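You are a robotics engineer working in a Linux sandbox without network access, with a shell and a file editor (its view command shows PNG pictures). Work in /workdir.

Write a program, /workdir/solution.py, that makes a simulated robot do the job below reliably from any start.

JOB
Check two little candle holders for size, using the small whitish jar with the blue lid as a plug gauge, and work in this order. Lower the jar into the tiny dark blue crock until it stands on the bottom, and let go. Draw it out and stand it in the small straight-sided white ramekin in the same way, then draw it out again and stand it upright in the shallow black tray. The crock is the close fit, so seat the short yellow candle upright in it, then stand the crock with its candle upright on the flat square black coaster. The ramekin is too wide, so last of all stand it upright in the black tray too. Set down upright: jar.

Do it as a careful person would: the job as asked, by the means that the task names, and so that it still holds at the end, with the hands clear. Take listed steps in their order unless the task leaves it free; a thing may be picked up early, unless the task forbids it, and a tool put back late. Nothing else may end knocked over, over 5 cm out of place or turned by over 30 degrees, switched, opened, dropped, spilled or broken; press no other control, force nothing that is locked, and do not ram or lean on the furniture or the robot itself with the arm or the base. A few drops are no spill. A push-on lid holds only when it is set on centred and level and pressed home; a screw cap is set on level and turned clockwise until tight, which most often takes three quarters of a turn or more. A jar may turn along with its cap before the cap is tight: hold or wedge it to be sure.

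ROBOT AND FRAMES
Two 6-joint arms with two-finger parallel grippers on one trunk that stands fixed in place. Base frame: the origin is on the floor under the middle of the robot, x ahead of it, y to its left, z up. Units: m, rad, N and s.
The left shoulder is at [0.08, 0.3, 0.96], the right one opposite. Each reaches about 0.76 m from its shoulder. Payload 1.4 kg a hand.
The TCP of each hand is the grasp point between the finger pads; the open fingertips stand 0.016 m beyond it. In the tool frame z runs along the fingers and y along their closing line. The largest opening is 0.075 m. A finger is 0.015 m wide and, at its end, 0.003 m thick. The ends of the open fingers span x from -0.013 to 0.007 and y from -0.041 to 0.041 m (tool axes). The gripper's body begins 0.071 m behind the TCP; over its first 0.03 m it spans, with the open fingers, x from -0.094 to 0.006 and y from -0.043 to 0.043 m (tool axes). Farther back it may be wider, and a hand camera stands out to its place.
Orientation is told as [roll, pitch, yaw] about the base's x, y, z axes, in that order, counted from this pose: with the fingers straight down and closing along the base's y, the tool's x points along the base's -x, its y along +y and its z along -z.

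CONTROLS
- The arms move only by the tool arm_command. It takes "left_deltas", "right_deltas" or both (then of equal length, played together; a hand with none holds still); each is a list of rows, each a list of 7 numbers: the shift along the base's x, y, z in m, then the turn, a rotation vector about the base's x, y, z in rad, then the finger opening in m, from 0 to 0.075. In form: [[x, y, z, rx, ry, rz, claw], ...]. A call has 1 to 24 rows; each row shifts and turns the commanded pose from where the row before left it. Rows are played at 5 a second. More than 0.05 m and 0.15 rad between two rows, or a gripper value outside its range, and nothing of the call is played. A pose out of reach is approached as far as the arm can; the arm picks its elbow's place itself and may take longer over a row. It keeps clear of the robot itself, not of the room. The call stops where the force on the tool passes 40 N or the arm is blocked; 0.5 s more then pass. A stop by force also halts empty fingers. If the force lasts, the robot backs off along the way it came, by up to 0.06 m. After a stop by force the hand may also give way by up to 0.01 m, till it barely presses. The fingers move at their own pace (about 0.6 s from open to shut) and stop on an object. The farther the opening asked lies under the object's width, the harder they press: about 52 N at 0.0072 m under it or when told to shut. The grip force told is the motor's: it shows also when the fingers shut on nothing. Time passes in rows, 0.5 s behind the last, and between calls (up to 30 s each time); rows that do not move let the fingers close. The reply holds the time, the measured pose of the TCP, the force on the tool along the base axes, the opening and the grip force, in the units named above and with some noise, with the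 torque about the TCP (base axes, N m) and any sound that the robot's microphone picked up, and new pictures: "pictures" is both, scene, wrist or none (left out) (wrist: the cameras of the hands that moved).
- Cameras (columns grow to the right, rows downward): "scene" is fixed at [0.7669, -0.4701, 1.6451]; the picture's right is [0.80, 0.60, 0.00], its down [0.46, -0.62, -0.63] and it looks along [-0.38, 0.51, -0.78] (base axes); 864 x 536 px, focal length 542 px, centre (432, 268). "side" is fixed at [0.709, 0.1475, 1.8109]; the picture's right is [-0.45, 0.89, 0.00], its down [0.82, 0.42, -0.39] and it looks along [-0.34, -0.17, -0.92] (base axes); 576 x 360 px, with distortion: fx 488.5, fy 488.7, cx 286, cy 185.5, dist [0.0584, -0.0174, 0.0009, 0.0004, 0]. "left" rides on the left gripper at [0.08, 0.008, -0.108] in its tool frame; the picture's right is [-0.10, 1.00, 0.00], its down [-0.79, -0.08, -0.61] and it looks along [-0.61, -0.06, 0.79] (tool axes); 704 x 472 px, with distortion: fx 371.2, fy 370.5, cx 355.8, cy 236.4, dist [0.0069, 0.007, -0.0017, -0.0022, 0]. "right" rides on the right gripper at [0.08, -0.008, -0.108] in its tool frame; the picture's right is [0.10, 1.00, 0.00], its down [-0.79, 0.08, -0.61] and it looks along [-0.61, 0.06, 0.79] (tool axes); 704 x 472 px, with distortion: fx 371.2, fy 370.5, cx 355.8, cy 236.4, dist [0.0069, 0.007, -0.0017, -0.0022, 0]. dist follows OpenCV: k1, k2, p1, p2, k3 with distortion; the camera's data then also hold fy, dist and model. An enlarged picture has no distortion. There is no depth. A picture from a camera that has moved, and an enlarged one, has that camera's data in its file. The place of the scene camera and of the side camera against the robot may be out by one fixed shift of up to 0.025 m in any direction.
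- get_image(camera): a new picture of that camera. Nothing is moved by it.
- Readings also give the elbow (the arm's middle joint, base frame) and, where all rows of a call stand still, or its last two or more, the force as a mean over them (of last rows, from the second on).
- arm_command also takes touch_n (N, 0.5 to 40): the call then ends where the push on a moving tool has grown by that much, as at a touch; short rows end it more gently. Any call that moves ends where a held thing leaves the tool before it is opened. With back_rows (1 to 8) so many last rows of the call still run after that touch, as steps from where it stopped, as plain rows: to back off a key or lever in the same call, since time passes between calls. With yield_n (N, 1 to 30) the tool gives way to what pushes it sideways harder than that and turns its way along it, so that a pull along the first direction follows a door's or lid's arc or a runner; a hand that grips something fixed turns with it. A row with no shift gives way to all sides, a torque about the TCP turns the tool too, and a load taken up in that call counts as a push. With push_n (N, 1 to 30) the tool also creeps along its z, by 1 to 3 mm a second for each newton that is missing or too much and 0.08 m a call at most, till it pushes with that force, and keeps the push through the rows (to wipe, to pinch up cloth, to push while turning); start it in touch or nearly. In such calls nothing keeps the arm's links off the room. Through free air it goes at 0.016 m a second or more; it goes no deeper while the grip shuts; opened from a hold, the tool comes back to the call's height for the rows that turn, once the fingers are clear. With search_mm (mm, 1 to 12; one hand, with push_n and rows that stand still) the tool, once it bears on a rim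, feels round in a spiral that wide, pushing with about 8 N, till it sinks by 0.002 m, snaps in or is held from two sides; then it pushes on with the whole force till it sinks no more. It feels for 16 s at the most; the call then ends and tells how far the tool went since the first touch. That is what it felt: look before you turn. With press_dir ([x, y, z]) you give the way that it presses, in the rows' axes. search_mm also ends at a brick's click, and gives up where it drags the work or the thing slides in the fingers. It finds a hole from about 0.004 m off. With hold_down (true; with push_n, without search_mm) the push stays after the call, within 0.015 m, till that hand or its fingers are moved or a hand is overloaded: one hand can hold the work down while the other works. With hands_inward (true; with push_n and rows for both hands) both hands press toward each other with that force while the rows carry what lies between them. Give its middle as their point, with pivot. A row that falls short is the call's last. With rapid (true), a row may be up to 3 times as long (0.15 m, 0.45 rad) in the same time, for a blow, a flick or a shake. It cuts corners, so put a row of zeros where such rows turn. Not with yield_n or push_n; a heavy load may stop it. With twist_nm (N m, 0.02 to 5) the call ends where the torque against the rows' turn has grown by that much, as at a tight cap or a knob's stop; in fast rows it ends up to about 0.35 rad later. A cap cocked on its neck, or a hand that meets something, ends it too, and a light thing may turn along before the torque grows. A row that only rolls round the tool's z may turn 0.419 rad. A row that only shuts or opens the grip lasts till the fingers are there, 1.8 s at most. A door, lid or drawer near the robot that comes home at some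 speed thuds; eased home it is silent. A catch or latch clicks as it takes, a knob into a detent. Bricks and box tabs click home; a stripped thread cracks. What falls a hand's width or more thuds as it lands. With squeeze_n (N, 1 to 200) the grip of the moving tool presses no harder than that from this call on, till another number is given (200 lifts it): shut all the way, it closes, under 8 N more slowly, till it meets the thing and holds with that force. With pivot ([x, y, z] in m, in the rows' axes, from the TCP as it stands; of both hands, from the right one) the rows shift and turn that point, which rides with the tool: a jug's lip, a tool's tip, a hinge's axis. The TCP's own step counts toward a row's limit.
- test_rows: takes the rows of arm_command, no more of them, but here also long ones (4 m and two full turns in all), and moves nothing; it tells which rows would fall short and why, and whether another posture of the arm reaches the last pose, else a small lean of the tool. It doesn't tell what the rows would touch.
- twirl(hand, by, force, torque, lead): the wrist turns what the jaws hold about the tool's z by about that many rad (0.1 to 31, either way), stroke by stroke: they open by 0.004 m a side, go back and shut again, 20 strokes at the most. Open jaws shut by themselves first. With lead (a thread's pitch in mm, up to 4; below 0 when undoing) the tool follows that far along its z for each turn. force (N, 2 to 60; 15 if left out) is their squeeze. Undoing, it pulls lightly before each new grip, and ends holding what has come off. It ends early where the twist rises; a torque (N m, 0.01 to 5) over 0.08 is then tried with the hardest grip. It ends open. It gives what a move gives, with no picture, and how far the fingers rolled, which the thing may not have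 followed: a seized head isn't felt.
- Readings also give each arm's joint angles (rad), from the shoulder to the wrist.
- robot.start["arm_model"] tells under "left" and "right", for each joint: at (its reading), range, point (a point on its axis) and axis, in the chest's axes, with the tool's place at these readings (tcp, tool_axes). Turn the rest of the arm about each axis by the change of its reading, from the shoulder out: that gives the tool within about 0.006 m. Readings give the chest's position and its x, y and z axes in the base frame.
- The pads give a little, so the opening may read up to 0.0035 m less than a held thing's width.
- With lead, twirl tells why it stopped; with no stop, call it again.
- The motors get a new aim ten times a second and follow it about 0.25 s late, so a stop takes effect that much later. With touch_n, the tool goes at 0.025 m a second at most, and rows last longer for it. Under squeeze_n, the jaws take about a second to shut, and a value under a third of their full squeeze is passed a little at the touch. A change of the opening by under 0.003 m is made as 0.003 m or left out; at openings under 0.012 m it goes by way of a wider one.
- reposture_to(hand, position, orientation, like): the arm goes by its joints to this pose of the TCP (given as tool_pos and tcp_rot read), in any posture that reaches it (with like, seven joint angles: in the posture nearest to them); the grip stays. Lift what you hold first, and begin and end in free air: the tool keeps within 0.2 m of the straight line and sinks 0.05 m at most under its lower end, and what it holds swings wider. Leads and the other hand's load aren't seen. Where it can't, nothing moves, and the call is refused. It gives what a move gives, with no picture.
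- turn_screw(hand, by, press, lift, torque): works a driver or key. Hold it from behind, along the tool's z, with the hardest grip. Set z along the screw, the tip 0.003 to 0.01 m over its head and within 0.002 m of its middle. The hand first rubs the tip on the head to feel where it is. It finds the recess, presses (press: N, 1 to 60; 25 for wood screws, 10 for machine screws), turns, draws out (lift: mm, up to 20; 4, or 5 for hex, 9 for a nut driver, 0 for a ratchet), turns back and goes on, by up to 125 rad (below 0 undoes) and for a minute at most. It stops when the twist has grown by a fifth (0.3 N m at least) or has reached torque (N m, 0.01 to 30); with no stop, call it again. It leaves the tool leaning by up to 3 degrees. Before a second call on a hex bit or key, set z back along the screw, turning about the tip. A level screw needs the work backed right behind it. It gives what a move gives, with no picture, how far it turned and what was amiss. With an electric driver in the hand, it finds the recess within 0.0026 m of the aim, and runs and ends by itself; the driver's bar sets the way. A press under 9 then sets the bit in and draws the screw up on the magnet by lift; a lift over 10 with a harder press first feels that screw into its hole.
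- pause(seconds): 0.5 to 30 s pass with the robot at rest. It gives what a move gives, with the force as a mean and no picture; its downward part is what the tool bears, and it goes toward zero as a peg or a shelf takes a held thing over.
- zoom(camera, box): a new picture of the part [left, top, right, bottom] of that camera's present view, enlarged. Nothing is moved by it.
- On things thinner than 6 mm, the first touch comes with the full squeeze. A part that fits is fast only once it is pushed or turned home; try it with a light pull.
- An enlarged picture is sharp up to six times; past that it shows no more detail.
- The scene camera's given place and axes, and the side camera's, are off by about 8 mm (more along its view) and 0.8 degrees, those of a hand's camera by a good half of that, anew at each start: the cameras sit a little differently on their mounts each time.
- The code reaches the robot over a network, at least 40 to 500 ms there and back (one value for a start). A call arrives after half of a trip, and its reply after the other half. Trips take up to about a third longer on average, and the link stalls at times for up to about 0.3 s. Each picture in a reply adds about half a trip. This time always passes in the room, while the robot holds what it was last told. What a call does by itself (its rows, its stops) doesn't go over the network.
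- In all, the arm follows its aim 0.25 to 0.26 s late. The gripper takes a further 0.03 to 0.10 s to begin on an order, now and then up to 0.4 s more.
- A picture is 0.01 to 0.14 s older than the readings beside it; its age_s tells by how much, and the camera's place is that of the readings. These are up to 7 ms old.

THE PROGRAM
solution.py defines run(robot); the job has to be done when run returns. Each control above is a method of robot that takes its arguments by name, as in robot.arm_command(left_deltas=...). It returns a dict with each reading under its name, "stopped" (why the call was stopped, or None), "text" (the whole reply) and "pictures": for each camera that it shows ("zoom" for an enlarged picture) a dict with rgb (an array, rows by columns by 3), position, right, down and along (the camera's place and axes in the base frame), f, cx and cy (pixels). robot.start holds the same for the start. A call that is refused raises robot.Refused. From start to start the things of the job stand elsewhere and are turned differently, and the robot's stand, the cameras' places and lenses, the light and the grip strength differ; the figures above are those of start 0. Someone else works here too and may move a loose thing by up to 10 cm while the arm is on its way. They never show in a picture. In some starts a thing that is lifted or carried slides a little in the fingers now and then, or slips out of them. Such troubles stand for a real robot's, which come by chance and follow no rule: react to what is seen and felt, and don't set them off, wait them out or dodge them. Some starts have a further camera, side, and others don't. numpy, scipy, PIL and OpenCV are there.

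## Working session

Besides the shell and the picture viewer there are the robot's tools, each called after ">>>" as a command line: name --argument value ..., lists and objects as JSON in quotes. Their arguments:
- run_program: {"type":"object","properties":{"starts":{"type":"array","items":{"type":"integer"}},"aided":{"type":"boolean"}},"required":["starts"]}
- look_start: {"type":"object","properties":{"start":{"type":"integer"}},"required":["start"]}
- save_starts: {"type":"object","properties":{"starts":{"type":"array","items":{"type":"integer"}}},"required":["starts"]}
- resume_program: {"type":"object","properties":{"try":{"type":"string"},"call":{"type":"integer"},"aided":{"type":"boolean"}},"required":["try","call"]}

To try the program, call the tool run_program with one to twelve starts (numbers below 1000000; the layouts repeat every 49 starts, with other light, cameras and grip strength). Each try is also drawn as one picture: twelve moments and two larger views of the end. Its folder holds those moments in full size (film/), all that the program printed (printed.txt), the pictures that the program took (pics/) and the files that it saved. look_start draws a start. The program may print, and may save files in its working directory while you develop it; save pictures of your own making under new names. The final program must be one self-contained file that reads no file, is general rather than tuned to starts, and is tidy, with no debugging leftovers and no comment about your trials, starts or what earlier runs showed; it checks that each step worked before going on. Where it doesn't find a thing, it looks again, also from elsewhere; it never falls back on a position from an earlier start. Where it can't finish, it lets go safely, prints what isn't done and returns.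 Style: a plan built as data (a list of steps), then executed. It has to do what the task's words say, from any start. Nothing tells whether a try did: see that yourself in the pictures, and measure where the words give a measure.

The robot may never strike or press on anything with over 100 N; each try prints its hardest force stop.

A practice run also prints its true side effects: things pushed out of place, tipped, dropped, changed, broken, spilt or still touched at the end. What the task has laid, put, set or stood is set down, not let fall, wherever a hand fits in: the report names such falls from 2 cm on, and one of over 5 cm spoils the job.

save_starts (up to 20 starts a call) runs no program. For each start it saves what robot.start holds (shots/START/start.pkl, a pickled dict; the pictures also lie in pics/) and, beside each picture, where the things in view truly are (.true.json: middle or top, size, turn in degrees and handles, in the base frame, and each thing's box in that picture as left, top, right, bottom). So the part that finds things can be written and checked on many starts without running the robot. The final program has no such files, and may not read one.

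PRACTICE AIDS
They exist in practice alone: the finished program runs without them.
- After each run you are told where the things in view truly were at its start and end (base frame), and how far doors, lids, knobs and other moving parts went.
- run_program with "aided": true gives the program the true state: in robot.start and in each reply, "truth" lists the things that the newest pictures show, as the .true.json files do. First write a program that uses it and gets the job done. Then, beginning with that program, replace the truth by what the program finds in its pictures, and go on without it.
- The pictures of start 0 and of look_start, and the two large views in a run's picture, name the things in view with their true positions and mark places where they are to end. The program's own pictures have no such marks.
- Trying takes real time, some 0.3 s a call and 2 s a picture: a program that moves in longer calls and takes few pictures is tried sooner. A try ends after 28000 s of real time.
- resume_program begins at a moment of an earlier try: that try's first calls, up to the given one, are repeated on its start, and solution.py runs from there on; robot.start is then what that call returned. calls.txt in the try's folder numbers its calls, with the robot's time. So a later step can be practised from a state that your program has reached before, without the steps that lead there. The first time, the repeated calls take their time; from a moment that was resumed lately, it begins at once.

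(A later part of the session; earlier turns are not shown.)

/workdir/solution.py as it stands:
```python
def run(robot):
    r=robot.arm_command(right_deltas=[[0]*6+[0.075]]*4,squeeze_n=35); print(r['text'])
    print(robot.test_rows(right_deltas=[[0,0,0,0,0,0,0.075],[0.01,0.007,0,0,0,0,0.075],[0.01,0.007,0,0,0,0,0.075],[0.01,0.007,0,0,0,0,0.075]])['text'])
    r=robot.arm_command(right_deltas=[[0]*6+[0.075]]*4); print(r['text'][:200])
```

```bash
cd /workdir; wc -l src/* dev/*.py; cat dev/build.sh; cat src/1_shapes.py
```

```text
   214 src/1_shapes.py
   265 src/2_vision.py
   187 src/3_arm.py
   163 src/4_bench.py
   185 src/5_planner.py
   178 src/6_work.py
    33 dev/ex.py
    70 dev/fing.py
    76 dev/hook.py
    46 dev/kin.py
    16 dev/lib.py
    13 dev/lm.py
    12 dev/mo.py
    10 dev/mont.py
    44 dev/prof.py
    19 dev/reach.py
    29 dev/shapes.py
     6 dev/st.py
     9 dev/t1.py
    26 dev/t2.py
    15 dev/t3.py
    17 dev/t4.py
    23 dev/t5.py
    19 dev/t6.py
    29 dev/t7.py
    17 dev/t8.py
    10 dev/t9.py
    13 dev/tp.py
   225 dev/vis.py
  1969 total
#!/bin/bash
cd /workdir; if [ "$1" = final ]; then cat src/[0-9]_*.py > solution.py; else cat src/[0-9]_*.py dev/hook.py > solution.py; fi; python -m py_compile solution.py && wc -l solution.py
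"""Checks two candle holders with a jar as plug gauge, then puts candle, crock and ramekin in their places.

The fixed cameras give a rough map of the things. Each hand's camera then fits models of them to the edges
in its pictures, which tells where the hand truly is and how the held thing sits in it. Lengths are in
metres and angles in radians; a pose is a 4 x 4 matrix.
"""
from collections import namedtuple

import cv2
import numpy as np
from scipy.spatial.transform import Rotation

Step = namedtuple('Step', 'thing onto leave_room_for', defaults=[None])

PLAN = [
    Step('jar', 'crock'),
    Step('jar', 'ramekin'),
    Step('jar', 'tray', leave_room_for='ramekin'),
    Step('candle', 'crock'),
    Step('crock', 'coaster'),
    Step('ramekin', 'tray'),
]

TABLE = 0.88
UP = np.array([0., 0., 1.])


class Setback(Exception):
    """Something did not go as expected; the step is taken up again from a fresh look."""


# ---------------------------------------------------------------- poses

def turn(vector):
    vector = np.array(vector, float)
    if vector.ndim == 1:
        return cv2.Rodrigues(vector)[0]
    return Rotation.from_rotvec(vector.reshape(-1, 3)).as_matrix().reshape(vector.shape + (3,))


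def twist_between(start, end):
    """The shift and the turn, along the base's axes, from one pose to another."""
    return np.r_[(end - start)[:3, 3], Rotation.from_matrix(end[:3, :3] @ start[:3, :3].T).as_rotvec()]


def frame(position=(0, 0, 0), axes=np.eye(3)):
    pose = np.zeros(np.broadcast_shapes(np.shape(position)[:-1], np.shape(axes)[:-2]) + (4, 4))
    pose[..., :3, :3], pose[..., :3, 3], pose[..., 3, 3] = axes, position, 1
    return pose


def inverse(pose):
    axes = np.swapaxes(pose[..., :3, :3], -1, -2)
    return frame(-(axes @ pose[..., :3, 3:])[..., 0], axes)


def apply(pose, points):
    """The points moved by a pose, or by each of a stack of poses."""
    origin = pose[:3, 3] if pose.ndim == 2 else pose[..., None, :3, 3]
    return np.asarray(points) @ np.swapaxes(pose[..., :3, :3], -1, -2) + origin


def twisted(pose, twist, about=np.zeros(3)):
    """The pose shifted and turned along the outer axes; `about` is the centre of the turn in its own frame."""
    twist = np.asarray(twist, float)
    axes = turn(twist[..., 3:]) @ pose[..., :3, :3]
    return frame(pose[..., :3, 3] + twist[..., :3] + (pose[..., :3, :3] - axes) @ about, axes)


def spin(angle):
    return frame(axes=turn(np.multiply.outer(angle, UP)))


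def shifted(pose, shift):
    return frame(pose[..., :3, 3] + shift, pose[..., :3, :3])


def dot(a, b):
    return (a * b).sum(-1)


def angle_between(a, b, axis):
    return np.arctan2(dot(np.cross(a, b), axis), dot(a, b))


def unit(vector):
    return vector / np.maximum(np.linalg.norm(vector, axis=-1, keepdims=True), 1e-12)


def ramp(value, zero, one):
    return np.clip((value - zero) / (one - zero), 0, 1)


def lean(pose):
    return np.arccos(np.clip(pose[2, 2], -1, 1))


def mm(values):
    return np.array(values, float) / 1000


# ---------------------------------------------------------------- the things

BLUE, YELLOW, WHITE, DARK, GREY, WOOD = range(6)


class Shape:
    """A profile of (radius, height) corners, in mm, swept round an axis or round a rectangular core.

    `creases` are the corners that show as lines, and `paint` gives the colour of the band after a corner.
    """

    def __init__(self, profile, sides, creases, paint, core=(0, 0)):
        self.profile, self.core, self.paint = mm(profile), mm(core), paint
        self.rim, self.height = self.profile.max(0)
        self.floor = self.profile[-1, 1]
        self.radius = self.rim + np.linalg.norm(self.core)
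        self.middle = UP * self.height / 2
        if self.core.any():
            quarter = np.linspace(0, np.pi / 2, sides // 4)
            angles = np.concatenate([quarter + k * np.pi / 2 for k in range(4)])
            hubs = np.repeat([[1, 1], [-1, 1], [-1, -1], [1, -1]], sides // 4, 0) * self.core
        else:
            angles, hubs = np.arange(sides) * 2 * np.pi / sides, np.zeros((sides, 2))
        ring = np.c_[np.cos(angles), np.sin(angles)]
        self.grid = grid = np.array([np.c_[hubs * (r > 0) + r * ring, np.full(sides, z)] for r, z in self.profile])
        corners = np.c_[[[1, 1], [-1, 1], [-1, -1], [1, -1]] * (self.core + self.rim + 0.012), np.zeros(4)]
        border = np.linspace(corners, np.roll(corners, 1, 0), 6, endpoint=False).reshape(-1, 3)
        self.surround = border if self.core.any() else border[:0]
        self.after = after = np.roll(grid, -1, 1)
        self.areas = np.cross(after[1:] - grid[:-1], grid[1:] - after[:-1])
        face = np.arange((len(grid) - 1) * sides).reshape(-1, sides)
        rings = np.arange(1, len(grid) - 1)
        self.ends = np.r_[np.stack([grid[1:-1], after[1:-1]], 2).reshape(-1, 2, 3),
                          np.stack([grid[1:-2], grid[2:-1]], 2).reshape(-1, 2, 3)]
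        self.faces = np.r_[np.stack([face[:-1], face[1:]], 2).reshape(-1, 2),
                           np.stack([np.roll(face, 1, 1)[1:-1], face[1:-1]], 2).reshape(-1, 2)]
        self.crease = np.r_[np.repeat(np.isin(rings, creases), sides), np.zeros((len(rings) - 1) * sides, bool)]
        section = np.zeros((int(self.height * 4000) + 12, int(self.rim * 4000) + 12), np.uint8)
        flats = 1 if self.core.any() else np.cos(np.pi / sides)
        cv2.fillPoly(section, [np.round(self.profile * [flats, 1] * 4000 + [0, 4]).astype(np.int32)], 1)
        self.section = cv2.erode(section, np.ones((3, 3), np.uint8)).astype(bool)

    def off_axis(self, points):
        beyond = np.maximum(np.abs(points[..., :2]) - self.core, 0)
        return np.hypot(beyond[..., 0], beyond[..., 1])

    def distance(self, points):
        """Roughly how far the points lie from the thing; only a tray counts as open on top."""
        off, z = self.off_axis(points), points[..., 2]
        aside, above = off - self.rim, np.maximum(z - self.height, -z)
        if self.core.any() and self.floor < self.height:
            inside = np.minimum(np.hypot(self.inset(points), np.maximum(above, 0)), z - self.floor)
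            return np.where(off < self.profile[-2, 0], inside, np.hypot(np.maximum(aside, 0), np.maximum(above, 0)))
        return np.hypot(np.maximum(aside, 0), np.maximum(above, 0)) + np.minimum(np.maximum(aside, above), 0)

    def inset(self, points):
        """How far inside the edge of the floor the points lie, seen from above."""
        inward = np.maximum((self.core - np.abs(points[..., :2])).min(-1), 0)
        return self.profile[-2, 0] - self.off_axis(points) + inward

    def hides(self, points, eye):
        """Which of the points this shape hides from the eye, all in its own frame."""
        way = unit(eye - points)
        size = np.hypot(self.radius, self.height / 2)
        nearest = np.einsum('ij,ij->i', self.middle - points, way)
        near = np.linalg.norm(points + way * nearest[:, None] - self.middle, axis=1) < size
        steps = np.maximum(nearest[near] - size, 0.001)[:, None] + np.arange(0, 2 * size, 0.0015)
        probes = points[near, None] + way[near, None] * steps[..., None]
        rows, cols = self.section.shape
        solid = self.section[np.clip(np.round(probes[..., 2] * 4000).astype(int) + 4, 0, rows - 1),
                             np.minimum(np.round(self.off_axis(probes) * 4000).astype(int), cols - 1)]
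        hidden = np.zeros(len(points), bool)
        hidden[near] = (solid & (steps < np.linalg.norm(eye - points[near], axis=1)[:, None])).any(1)
        return hidden

    def edges(self, eye, count):
        """Points on the outlines and creases that face the eye, and the edge's direction at each."""
        facing = np.einsum('ijk,ik->ij', self.areas.reshape(-1, 3)[self.faces], eye - self.ends.mean(1)) > 0
        ends = self.ends[(facing[:, 0] != facing[:, 1]) | (self.crease & facing.all(1))]
        total = np.cumsum(np.linalg.norm(ends[:, 1] - ends[:, 0], axis=1))
        at = np.arange(0.5, count) * total[-1] / count
        k = np.searchsorted(total, at)
        way = unit(ends[k, 1] - ends[k, 0])
        points = ends[k, 1] - way * (total[k] - at)[:, None]
        seen = ~self.hides(points, eye)
        return points[seen], way[seen]

    def spots(self, eye, count):
        """Points on the coloured faces that the eye sees, and the colour of each."""
        paint = np.array([self.paint.get(band, -1) for band in range(len(self.areas))])
        shown = np.maximum(np.einsum('ijk,ijk->ij', self.areas, eye - self.grid[1:]), 0) * (paint >= 0)[:, None]
        total = np.cumsum(shown)
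        band, side = np.unravel_index(np.searchsorted(total, np.arange(0.5, count) * total[-1] / count), shown.shape)
        s, t = np.random.default_rng(0).uniform(0.15, 0.85, (2, count, 1))
        low, high = (self.grid[b, side] * (1 - s) + self.after[b, side] * s for b in (band, band + 1))
        points = np.r_[low * (1 - t) + high * t, self.surround]
        colours = np.r_[paint[band], np.full(len(self.surround), WOOD)]
        seen = ~self.hides(points, eye) & (colours >= 0)
        return points[seen], colours[seen]


SHAPES = {
    'crock': Shape([(0, 0), (23.5, 0), (25.8, 2.6), (27.75, 53.5), (25.7, 55), (23.7, 53.5), (22, 6), (0, 6)],
                   32, [3, 5], {2: BLUE, 3: BLUE, 4: BLUE, 5: BLUE}),
    'ramekin': Shape([(0, 0), (36, 0), (36, 32.2), (32, 35), (27.9, 32.2), (27.9, 8), (0, 8)],
                     32, [2, 4], {2: WHITE, 3: WHITE, 4: WHITE}),
    'jar': Shape([(0, 0), (18.6, 0), (21, 2.1), (21, 58.9), (18, 63), (19, 63.1), (19, 74.3), (18.2, 75), (0, 75)],
                 12, [5, 6], {5: BLUE, 7: BLUE}),
    'candle': Shape([(0, 0), (20, 0), (20, 49.6), (19.6, 50), (0, 50)], 12, [2], {1: YELLOW, 3: YELLOW}),
    'tray': Shape([(0, 0), (10, 0), (10.6, 2), (12, 25), (9, 25), (9, 3), (0, 3)],
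                  16, [], {2: DARK, 3: DARK, 4: DARK, 5: GREY}, core=(98, 53)),
    'coaster': Shape([(0, 0), (2, 0), (2, 8), (0, 8)], 8, [], {2: DARK}, core=(43, 43)),
}
```

```bash
cd /workdir; cat src/2_vision.py; cat src/3_arm.py
```

```text
# ---------------------------------------------------------------- pictures

DIRECTIONS = 12
UNKNOWN = 0.25
Match = namedtuple('Match', 'quality shown edges')


class View:
    """A picture with its camera. Points and poses are given in the camera's frame."""

    def __init__(self, picture):
        u, _, v = np.linalg.svd(np.c_[picture['right'], picture['down'], picture['along']])
        self.pose = frame(picture['position'], u @ v)
        self.focal = np.array([picture['f'], picture.get('fy', picture['f'])])
        self.centre = np.array([picture['cx'], picture['cy']]) - 0.5
        self.dist = picture.get('dist', np.zeros(5))
        self.size = np.array(picture['rgb'].shape[1::-1])
        smooth = cv2.GaussianBlur(picture['rgb'].astype(np.float32) / 255, (0, 0), 0.8)
        self.lab = cv2.cvtColor(smooth, cv2.COLOR_RGB2Lab)
        self.bright = np.percentile(self.lab[::4, ::4, 0], 85)
        self.contrast = np.float32([1, 1.5, 1.5]) * np.float32(np.clip(80 / self.bright, 1, 2))
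        self.blocked = np.zeros(self.size[::-1], np.uint8)
        self.stacks = {}

    def pixels(self, points):
        xy = np.clip(points[..., :2] / np.maximum(points[..., 2:], 1e-4), -3, 3)
        k1, k2, p1, p2, _ = self.dist
        x, y = xy[..., 0], xy[..., 1]
        r2 = np.minimum(x * x + y * y, 2)
        gain = 1 + k1 * r2 + k2 * r2 * r2
        bent = np.stack([x * gain + 2 * p1 * x * y + p2 * (r2 + 2 * x * x),
                         y * gain + 2 * p2 * x * y + p1 * (r2 + 2 * y * y)], -1)
        return bent * self.focal + self.centre

    def usable(self, pixels):
        inside = ((pixels > 2) & (pixels < self.size - 3)).all(-1)
        at = np.clip(np.round(pixels).astype(int), 0, self.size - 1)
        return inside & (self.blocked[at[..., 1], at[..., 0]] == 0)

    def colours(self, pixels):
        flat = pixels.reshape(len(pixels), -1, 2).astype(np.float32)
        found = cv2.remap(self.lab, flat, None, cv2.INTER_LINEAR, borderMode=cv2.BORDER_REPLICATE)
        return found.reshape(pixels.shape[:-1] + (3,))

    def likeness(self, lab):
        """How much each colour looks blue, yellow, white, dark, grey and like wood, from 0 to 1."""
        light = lab[..., 0] / self.bright
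        red, warm = lab[..., 1] / (lab[..., 0] + 16), lab[..., 2] / (lab[..., 0] + 16)
        return np.array([ramp(warm, 0.02, -0.1),
                         ramp(warm - 1.2 * red, 0.26, 0.38),
                         ramp(warm, 0.24, 0.15) * ramp(warm, -0.15, -0.05) * ramp(light, 0.35, 0.55),
                         ramp(light, 0.85, 0.6) * ramp(np.abs(warm), 0.22, 0.12),
                         ramp(np.abs(warm), 0.2, 0.12),
                         ramp(light, 0.4, 0.6) * ramp(warm, 0.06, 0.14)])

    def stack(self, shrink):
        """Maps at a reduced size: the edges in each direction, then the colours."""
        if shrink not in self.stacks:
            small = cv2.resize(self.lab, None, fx=1 / shrink, fy=1 / shrink, interpolation=cv2.INTER_AREA)
            gx, gy = (cv2.Sobel(small * self.contrast, -1, dx, 1 - dx) / 8 for dx in (1, 0))
            xx, xy, yy = (gx * gx).sum(2), (gx * gy).sum(2), (gy * gy).sum(2)
            angles = (np.arange(DIRECTIONS, dtype=np.float32) * np.pi / DIRECTIONS)[:, None, None]
            c, s = np.cos(angles), np.sin(angles)
            energy = np.sqrt(np.maximum(xx * c * c + 2 * xy * c * s + yy * s * s, 0))
            lead = np.maximum(energy - 2 * np.roll(energy, DIRECTIONS // 2, 0), 0)
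            edges = [(e + cv2.dilate(e, np.ones((3, 3), np.uint8))) / 2 for e in lead / (lead + 3)]
            blocked = cv2.resize(self.blocked, small.shape[1::-1], interpolation=cv2.INTER_NEAREST) > 0
            maps = np.where(blocked, UNKNOWN, np.concatenate([edges, self.likeness(small)])).astype(np.float32)
            self.stacks[shrink] = np.pad(maps, ((0, 0), (1, 1), (1, 1)), constant_values=UNKNOWN)
        return self.stacks[shrink]

    def lookup(self, pixels, layers, shrink):
        maps = self.stack(shrink)
        at = np.clip(np.round((pixels + 0.5) / shrink + 0.5).astype(int), 0, np.array(maps.shape[:0:-1]) - 1)
        return maps[layers, at[..., 1], at[..., 0]]

    def nearest_edge(self, pixels, along, reach):
        """The normal at each pixel, the offset along it to the likeliest edge within reach, and a trust in it."""
        across = along[:, ::-1] * [1, -1]
        steps = np.arange(-np.ceil(reach) - 2, np.ceil(reach) + 2.1, 0.5)
        lines = (pixels[:, None, None] + across[:, None, None] * steps[:, None, None]
                 + along[:, None, None] * np.arange(-2, 3)[:, None])
        profile = self.colours(lines).mean(2) * self.contrast
        slope = np.linalg.norm(profile[:, 2:] - profile[:, :-2], axis=2)
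        left, mid, right, steps = slope[:, :-2], slope[:, 1:-1], slope[:, 2:], steps[2:-2]
        peak = (mid >= left) & (mid > right) & self.usable(lines[:, 2:-2, 2])
        merit = np.where(peak, np.sqrt(mid) * np.exp(-0.5 * (steps / (0.7 * reach)) ** 2), 0)
        rows, best = np.arange(len(pixels)), merit.argmax(1)
        a, b, c = left[rows, best], mid[rows, best], right[rows, best]
        offset = steps[best] + 0.25 * np.clip((c - a) / np.maximum(2 * b - a - c, 1e-6), -1, 1)
        return across, offset, np.where(merit[rows, best] > 0, ramp(b, 0, 5) ** 2, 0)


def uncovered(points, items, skip):
    """Which points (in the camera's frame) none of the (shape, pose) items hides, but for the one skipped."""
    free = points[:, 2] > 0.02
    for k, (shape, pose) in enumerate(items):
        if k != skip and free.any():
            back = inverse(pose)
            free[free] = ~shape.hides(apply(back, points[free]), back[:3, 3])
    return free


def outline(view, items, k, count=260):
    """The edge points of item k that no item hides: in its own frame, as pixels, and their direction there."""
    shape, pose = items[k]
    points, way = shape.edges(inverse(pose)[:3, 3], count)
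    free = uncovered(apply(pose, points), items, k)
    pixels = view.pixels(apply(pose, points[free]))
    return points[free], pixels, unit(view.pixels(apply(pose, points[free] + way[free] * 1e-4)) - pixels)


def pattern(view, items, wanted, count=120):
    """What to look for in the maps of a view to find the wanted items: points, map layers and weights."""
    points, layers, weights = [], [], []
    for k in wanted:
        shape, pose = items[k]
        edge, _, along = outline(view, items, k, count)
        spots, paint = shape.spots(inverse(pose)[:3, 3], count // 3)
        free = uncovered(apply(pose, spots), items, k)
        normal = np.round(np.arctan2(-along[:, 0], along[:, 1]) / np.pi * DIRECTIONS).astype(int) % DIRECTIONS
        points += [apply(pose, edge), apply(pose, spots[free])]
        layers += [normal, DIRECTIONS + paint[free]]
        weights += [np.full(len(edge), 0.65 / max(len(edge), 1)), np.full(free.sum(), 0.35 / max(free.sum(), 1))]
    return np.concatenate(points), np.concatenate(layers), np.concatenate(weights) / len(wanted)


def peaks(score, count, spacing=7):
    rows, cols = np.nonzero(score >= cv2.dilate(score, np.ones((spacing, spacing), np.uint8)))
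    return [(score[rows[k], cols[k]], rows[k], cols[k]) for k in np.argsort(-score[rows, cols])[:count]]


def slide(view, items, wanted, angle, stretches, count):
    """The shifts of the wanted items, across the view and along it, that lay them best on the picture."""
    shrink = 2 if angle < 0.12 else 3
    points, layers, weights = pattern(view, items, wanted)
    shape, pose = items[wanted[0]]
    middle = apply(pose, shape.middle)
    steps = np.arange(-int(angle * view.focal[0] / shrink), int(angle * view.focal[0] / shrink) + 1) * shrink
    shifts = np.stack(np.meshgrid(steps, steps), -1)
    found = []
    for stretch in stretches:
        pixels = view.pixels(points + middle * stretch)
        score = np.array([view.lookup(pixels + row[:, None], layers, shrink) @ weights for row in shifts], np.float32)
        for merit, row, col in peaks(score, count):
            across = np.r_[shifts[row, col] / view.focal, 0] * middle[2] * (1 + stretch)
            found.append((merit, middle * stretch + across))
    return [shift for _, shift in sorted(found, key=lambda entry: -entry[0])[:count]]


def sweep(view, camera, group, poses, box, count):
    """Where in a box of the table a group of items, turned as one of the poses, looks likeliest."""
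    back, size = inverse(camera), group[0][0].radius
    step = np.clip(size / 15, 0.0025, 0.0075)
    centres = [np.array([x, y, 0]) for x in np.arange(box[0] + 0.06, box[1] + 0.06, 0.12)
               for y in np.arange(box[2] + 0.06, box[3] + 0.06, 0.12)]
    side = np.arange(-0.06, 0.06, step)
    tile = np.stack([*np.meshgrid(side, side), np.zeros((len(side),) * 2)], -1)
    found = []
    for centre in centres:
        middle = apply(back, centre + UP * TABLE)
        if (np.abs(view.pixels(middle) / view.size - 0.5) > 0.6).any():
            continue
        shrink = max(1, int(round(view.focal[0] * step / middle[2] / 1.3)))
        moves = tile @ back[:3, :3].T
        for pose in poses:
            items = [(shape, back @ shifted(pose, centre) @ seat) for shape, seat in group]
            points, layers, weights = pattern(view, items, range(len(items)), 75)
            tint = layers >= DIRECTIONS
            score = view.lookup(view.pixels(moves[..., None, :] + points[tint]), layers[tint], shrink) @ weights[tint]
            likely = score > 0.45 * weights[tint].sum()
            if len(poses) > 1 and score.max() < 0.15 * weights[tint].sum():
                break
            pixels = view.pixels(moves[likely][:, None] + points[~tint])
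            score[likely] += view.lookup(pixels, layers[~tint], shrink) @ weights[~tint]
            found += [(merit, shifted(pose, centre + tile[row, col]))
                      for merit, row, col in peaks(score.astype(np.float32), 2)]
    chosen = []
    for _, pose in sorted(found, key=lambda entry: -entry[0]):
        if len(chosen) < count and all(np.linalg.norm((pose - other)[:2, 3]) > 0.4 * size for other in chosen):
            chosen.append(pose)
    return chosen


def settle(misses, x, sigma, trust, reach):
    """One robust least-squares step on parameters x with priors of width sigma round zero."""
    miss = misses(x)
    slopes = np.array([(misses(x + d) - miss) * 1e3 for d in np.diag(sigma * 1e-3)]).T
    step, scale = np.zeros(len(x)), max(0.25 * reach, 0.5)
    for width in (2, 1.4, 1, 1):
        weight = trust / (1 + ((miss + slopes @ step) / (width * scale)) ** 2) ** 2 / (1 + 2 * scale) ** 2
        normal = slopes.T @ (slopes * weight[:, None]) + np.eye(len(x))
        step = -np.linalg.solve(normal, slopes.T @ (weight * miss) + x / sigma)
    return x + step * sigma, np.linalg.inv(normal)


def fit(view, scene, wanted, sigma, reaches, start=None):
    """The parameters x that lay the wanted ones of the items `scene(x)` on the edges in the picture.

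    Their covariance, in units of sigma, comes second.
    """
    sigma = np.asarray(sigma, float)
    x, doubt = np.zeros(len(sigma)) if start is None else np.array(start, float), np.eye(len(sigma))
    for reach in reaches:
        items = scene(x)
        lines = [outline(view, items, k) for k in wanted]
        pixels, along = (np.concatenate([line[part] for line in lines]) for part in (1, 2))
        seen = view.usable(pixels)
        if seen.sum() < 5:
            break
        across, offset, trust = view.nearest_edge(pixels[seen], along[seen], reach)

        def misses(x):
            items = scene(x)
            points = np.concatenate([apply(items[k][1], line[0]) for k, line in zip(wanted, lines)])
            return np.einsum('ij,ij->i', view.pixels(points[seen]) - pixels[seen], across) - offset

        x, doubt = settle(misses, x, sigma, trust, reach)
    return x, doubt


def match(view, items, k):
    """How well item k agrees with the picture in edges and colour, and what share of its edges can be seen."""
    shape, pose = items[k]
    eye = inverse(pose)[:3, 3]
    _, pixels, along = outline(view, items, k)
    seen = view.usable(pixels)
    if seen.sum() < 10:
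        return Match(0, 0, 0)
    _, offset, trust = view.nearest_edge(pixels[seen], along[seen], 3)
    spots, paint = shape.spots(eye, 120)
    spots = apply(pose, spots)
    free = uncovered(spots, items, k) & view.usable(view.pixels(spots))
    tint = 1
    if free.sum() > 5:
        likeness = view.likeness(view.colours(view.pixels(spots[free])))[paint[free], np.arange(free.sum())]
        around = paint[free] == WOOD
        tint = np.prod([ramp(likeness[part].mean(), 0.05, full) for part, full in ((~around, 0.5), (around, 0.75))
                        if part.any()])
    edges = np.mean(np.sqrt(trust) * ramp(np.abs(offset), 1.8, 0.8))
    return Match(edges * tint, seen.sum() / len(shape.edges(eye, 260)[0]), edges)


def seek(view, scene, wanted, sigma, start):
    """Like `fit`, but searches all of the picture that sigma allows for the first of the wanted items."""
    def middle(x):
        shape, pose = scene(x)[wanted[0]]
        return apply(pose, shape.middle)

    here = middle(start)
    slopes = np.array([(middle(start + d) - here) * 1e3 for d in np.diag(sigma * 1e-3)]).T
    along = np.linalg.norm(unit(here) @ slopes) / np.linalg.norm(here)
    across = np.linalg.norm(np.cross(unit(here), slopes.T)) / np.linalg.norm(here)
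    stretches = np.arange(-int(50 * along), int(50 * along) + 1) * 0.05
    shifts = [np.zeros(3)] + slide(view, scene(start), wanted, np.clip(2.5 * across, 0.04, 0.35), stretches, 3)
    tries = [fit(view, scene, wanted, sigma, (8, 5, 3, 2), start + sigma * (np.linalg.pinv(slopes) @ shift))[0]
             for shift in shifts]

    def merit(x):
        agreement = match(view, scene(x), wanted[0])
        return agreement.quality * min(1, 0.5 + 2 * agreement.shown) - 0.004 * np.sum((x / sigma) ** 2)

    return max(tries, key=merit)


# ---------------------------------------------------------------- the arms

DOWN = np.diag([-1., 1., -1.])
OPEN = 0.075
SQUEEZE = 35
UPPER_ARM, FOREARM, ELBOW_CRANK, WRIST_LINK, SHOULDER_OUT = 0.264, 0.2524, 0.24, 0.0739, 0.02
WRIST = mm([-44, 0, -166.4])
FINGER = mm([(6, 31, -63), (6, 24.7, -53.4), (5.5, 7.5, -11.2), (5.5, 2.75, 15.9), (-0.3, 0.5, 18.6),
             (-10.9, -0.2, 10.9), (-50.3, 2.1, -34.2), (-85, 2, -72)])
PALM = mm([(6, -70, -62), (6, 70, -62), (6, 70, -110), (6, -70, -110)])
# How far the readings may be out: at each joint, by the map's own shift and turn, and by what varies with posture.
FLAWS = np.r_[0.015, 0.02, 0.025, 0.04, 0.04, 0.04, [0.012] * 3, 0.008, 0.008, 0.015, [0.003] * 3, [0.01] * 3]
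Posture = namedtuple('Posture', 'angles axes points spare')


def both_fingers(points, opening):
    return [(points + [0, opening / 2, 0]) * [1, side, 1] for side in (-1, 1)]


class OpenFingers:
    """The edges of the open fingers, as an item that can be fitted to the hand's own picture."""

    def __init__(self):
        lines = [(finger[k], finger[k + 1] - finger[k], np.linspace(0.12, end, count))
                 for finger in both_fingers(FINGER, OPEN)
                 for k, end, count in ((1, 0.88, 48), (2, 0.88, 24), (4, 0.88, 15), (5, 0.7, 48))]
        self.points = np.concatenate([start + way * t[:, None] for start, way, t in lines])
        self.ways = np.concatenate([np.tile(unit(way), (len(t), 1)) for _, way, t in lines])

    def edges(self, eye, count):
        return self.points, self.ways

    def spots(self, eye, count):
        return np.zeros((0, 3)), np.zeros(0, int)


class Hand:
    """One arm. `read` is the tool's pose as the motors tell it, and `pose` where it truly is on the map."""

    def __init__(self, robot, side):
        self.robot, self.side = robot, side
        model = robot.start['arm_model'][side]
        self.limits = np.delete(model['range'], 2, 0)
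        self.base = robot.start['chest position'] + np.r_[model['point'][0][:2], model['point'][1][2]]
        self.flaws, self.doubt = np.zeros(len(FLAWS)), np.diag(FLAWS ** 2)
        self.order, self.load, self.looks, self.parked = OPEN, {}, 0, None
        self.read = self.opening = None
        self.take_readings(robot.start)
        self.mount = self.told_mount = inverse(self.read) @ View(robot.start['pictures'][side]).pose

    def take_readings(self, reply):
        axes = Rotation.from_euler('xyz', reply[self.side + '_tcp_rot']).as_matrix() @ DOWN
        before, self.read = self.read, frame(reply[self.side + '_tool_pos'], axes)
        self.opening = reply[self.side + '_opening']
        if before is not None:
            travel = np.linalg.norm(twist_between(before, self.read) * [1, 1, 1, 0.25, 0.25, 0.25])
            kept = np.where(np.arange(len(FLAWS)) < 12, np.exp(-travel / 20), np.exp(-travel / 0.4))
            self.flaws *= kept
            self.doubt = self.doubt * np.outer(kept, kept) + np.diag(FLAWS ** 2 * (1 - kept ** 2))

    def posture(self, tools):
        """The joints that give each pose of the tool, and roughly how far it could go on before a limit."""
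        x, z = tools[..., :3, 0], tools[..., :3, 2]
        wrist = tools[..., :3, 3] + tools[..., :3, :3] @ WRIST
        out = unit((wrist - self.base) * [1, 1, 0])
        across = np.cross(UP, out)
        hinge = unit(np.cross(across, z))
        link = np.cross(hinge, across)
        shoulder, knuckle = self.base + SHOULDER_OUT * out, wrist - WRIST_LINK * link
        span = np.linalg.norm(knuckle - shoulder, axis=-1, keepdims=True)
        lift = np.arccos(np.clip((UPPER_ARM ** 2 + span ** 2 - FOREARM ** 2) / (2 * UPPER_ARM * span), -1, 1))
        upper = (np.cos(lift) * (knuckle - shoulder) + np.sin(lift) * np.cross(knuckle - shoulder, across)) / span
        elbow = shoulder + UPPER_ARM * upper
        angles = np.stack([np.arctan2(out[..., 1], out[..., 0]), angle_between(UP, upper, across),
                           angle_between(upper, knuckle - elbow, across) + ELBOW_CRANK,
                           angle_between(knuckle - elbow, link, across) - ELBOW_CRANK,
                           angle_between(link, z, hinge) + np.pi / 2, angle_between(hinge, x, z)], -1)
        play = np.minimum(angles - self.limits[:, 0], self.limits[:, 1] - angles)[..., [0, 1, 3, 4, 5]].min(-1)
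        play = np.minimum(play, self.limits[2, 1] - angles[..., 2])
        return Posture(angles, np.stack(np.broadcast_arrays(UP, across, across, across, hinge, z), -2),
                       np.stack(np.broadcast_arrays(self.base, shoulder, elbow, knuckle, wrist, wrist), -2),
                       np.minimum(UPPER_ARM + FOREARM - span[..., 0], 0.1 * play))

    def leverage(self, tools):
        """The twist of the tool that each of the flaws gives."""
        joints, tip = self.posture(tools), tools[..., None, :3, 3]
        by_joint = np.concatenate([np.cross(joints.axes, tip - joints.points), joints.axes], -1)
        local = np.broadcast_to(np.eye(6), by_joint.shape)
        by_map = local.copy()
        by_map[..., 3:, :3] = np.cross(np.eye(3), tip - [0.5, 0, TABLE])
        return np.swapaxes(np.concatenate([by_joint, by_map, local], -2), -1, -2)

    @property
    def pose(self):
        return twisted(self.read, self.leverage(self.read) @ self.flaws)

    def as_read(self, tools, rounds=3):
        """What the motors will read when the tool truly has these poses."""
        read = tools
        for _ in range(rounds):
            read = twisted(tools, -self.leverage(read) @ self.flaws)
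        return read

    def spread(self):
        """A matrix that turns six unit deviations into the twist by which the tool may be off `pose`."""
        leverage = self.leverage(self.read)
        return np.linalg.cholesky(leverage @ self.doubt @ leverage.T + np.diag([3e-4] * 3 + [1e-3] * 3) ** 2)

    def learn(self, deviations, doubt):
        """Takes in a measurement of the tool's true pose, given in the units of `spread`."""
        gain = self.doubt @ self.leverage(self.read).T @ np.linalg.inv(self.spread()).T
        seen = twisted(self.pose, self.spread() @ deviations)
        self.flaws += gain @ deviations
        self.flaws[12:] += twist_between(self.pose, seen)
        self.doubt -= gain @ (np.eye(6) - doubt) @ gain.T
        self.looks += 1

    def command(self, rows, **options):
        """Plays rows of six numbers; tells whether they ran to their end."""
        for first in range(0, len(rows), 24):
            deltas = [[*map(float, row), self.order] for row in rows[first:first + 24]]
            reply = self.robot.arm_command(**{self.side + '_deltas': deltas}, **options)
            self.take_readings(reply)
            if self.load and self.opening < 0.015:
                raise Setback(f'the {next(iter(self.load))} is not in the fingers')
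            if 'out of reach' in reply['text']:
                raise Setback(f'the {self.side} arm is at the end of its reach')
            if reply['stopped']:
                return False
        return True

    def follow(self, tools, stride=0.025, **options):
        """Moves through poses on the map."""
        self.parked, rows, last = None, [], self.read
        for tool in self.as_read(np.array(tools)):
            step = twist_between(last, tool)
            count = int(max(np.linalg.norm(step[:3]) / stride, np.linalg.norm(step[3:]) / 0.13)) + 1
            rows, last = rows + [step / count] * count, tool
        return self.command(rows, **options)

    def gap_to(self, tool):
        twist = twist_between(self.pose, tool)
        return np.linalg.norm(twist[:3] * [1, 1, 0.6]) + 0.05 * np.linalg.norm(twist[3:])

    def go(self, tool, within=0.0015, stride=0.012, **options):
        """Moves straight to a pose on the map, and makes up for what the soft joints fall short by."""
        twist = twist_between(self.pose, tool)
        share = max(1 - 0.008 / max(np.linalg.norm(twist[:3]), 1e-6), 0.5)
        if self.gap_to(tool) > 0.004 and not self.follow([twisted(self.pose, twist * share)], stride, **options):
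            return False
        for _ in range(4):
            if self.gap_to(tool) < within:
                break
            if not self.follow([tool], stride, **options):
                return False
        return True

    def grip(self, opening):
        self.order = opening
        self.command(np.zeros((6 if opening == 0 else 4, 6)), squeeze_n=SQUEEZE)

    def view(self):
        """A new picture from the hand's camera, with the hand itself masked."""
        view = View(self.robot.get_image(camera=self.side)['pictures'][self.side])
        self.read = view.pose @ inverse(self.told_mount)
        if not self.looks and not self.load and self.opening > OPEN - 0.002:
            self.find_mount(view)
        for part in both_fingers(np.r_[FINGER, mm([(6, 31, -85)])], self.opening) + [PALM]:
            cv2.fillPoly(view.blocked, [np.round(view.pixels(apply(inverse(self.mount), part))).astype(np.int32)], 1)
        view.blocked = cv2.dilate(view.blocked, np.ones((7, 7), np.uint8))
        return view

    def find_mount(self, view):
        """Finds how the camera truly sits on the hand, from where the fingers show in its picture."""
        fingers, sigma = OpenFingers(), np.array([0.003, 0.003, 0.005, 0.005, 0.005, 0.005])

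        def scene(x):
            return [(fingers, inverse(self.told_mount @ twisted(np.eye(4), x)))]

        shifts = np.mgrid[-10:10.1:1, -10:10.1:1, -16:16.1:2].reshape(3, -1).T / 1000
        points, layers, weights = pattern(view, scene(np.zeros(6)), [0])
        score = view.lookup(view.pixels(points[::3] - shifts[:, None]), layers[::3], 3) @ weights[::3]
        tries = [fit(view, scene, [0], sigma, (6, 4, 3, 2, 2), np.r_[shift, 0, 0, 0])[0]
                 for shift in shifts[np.argsort(-score)[:60:4]]]
        self.mount = inverse(scene(max(tries, key=lambda x: match(view, scene(x), 0).quality))[0][1])
```

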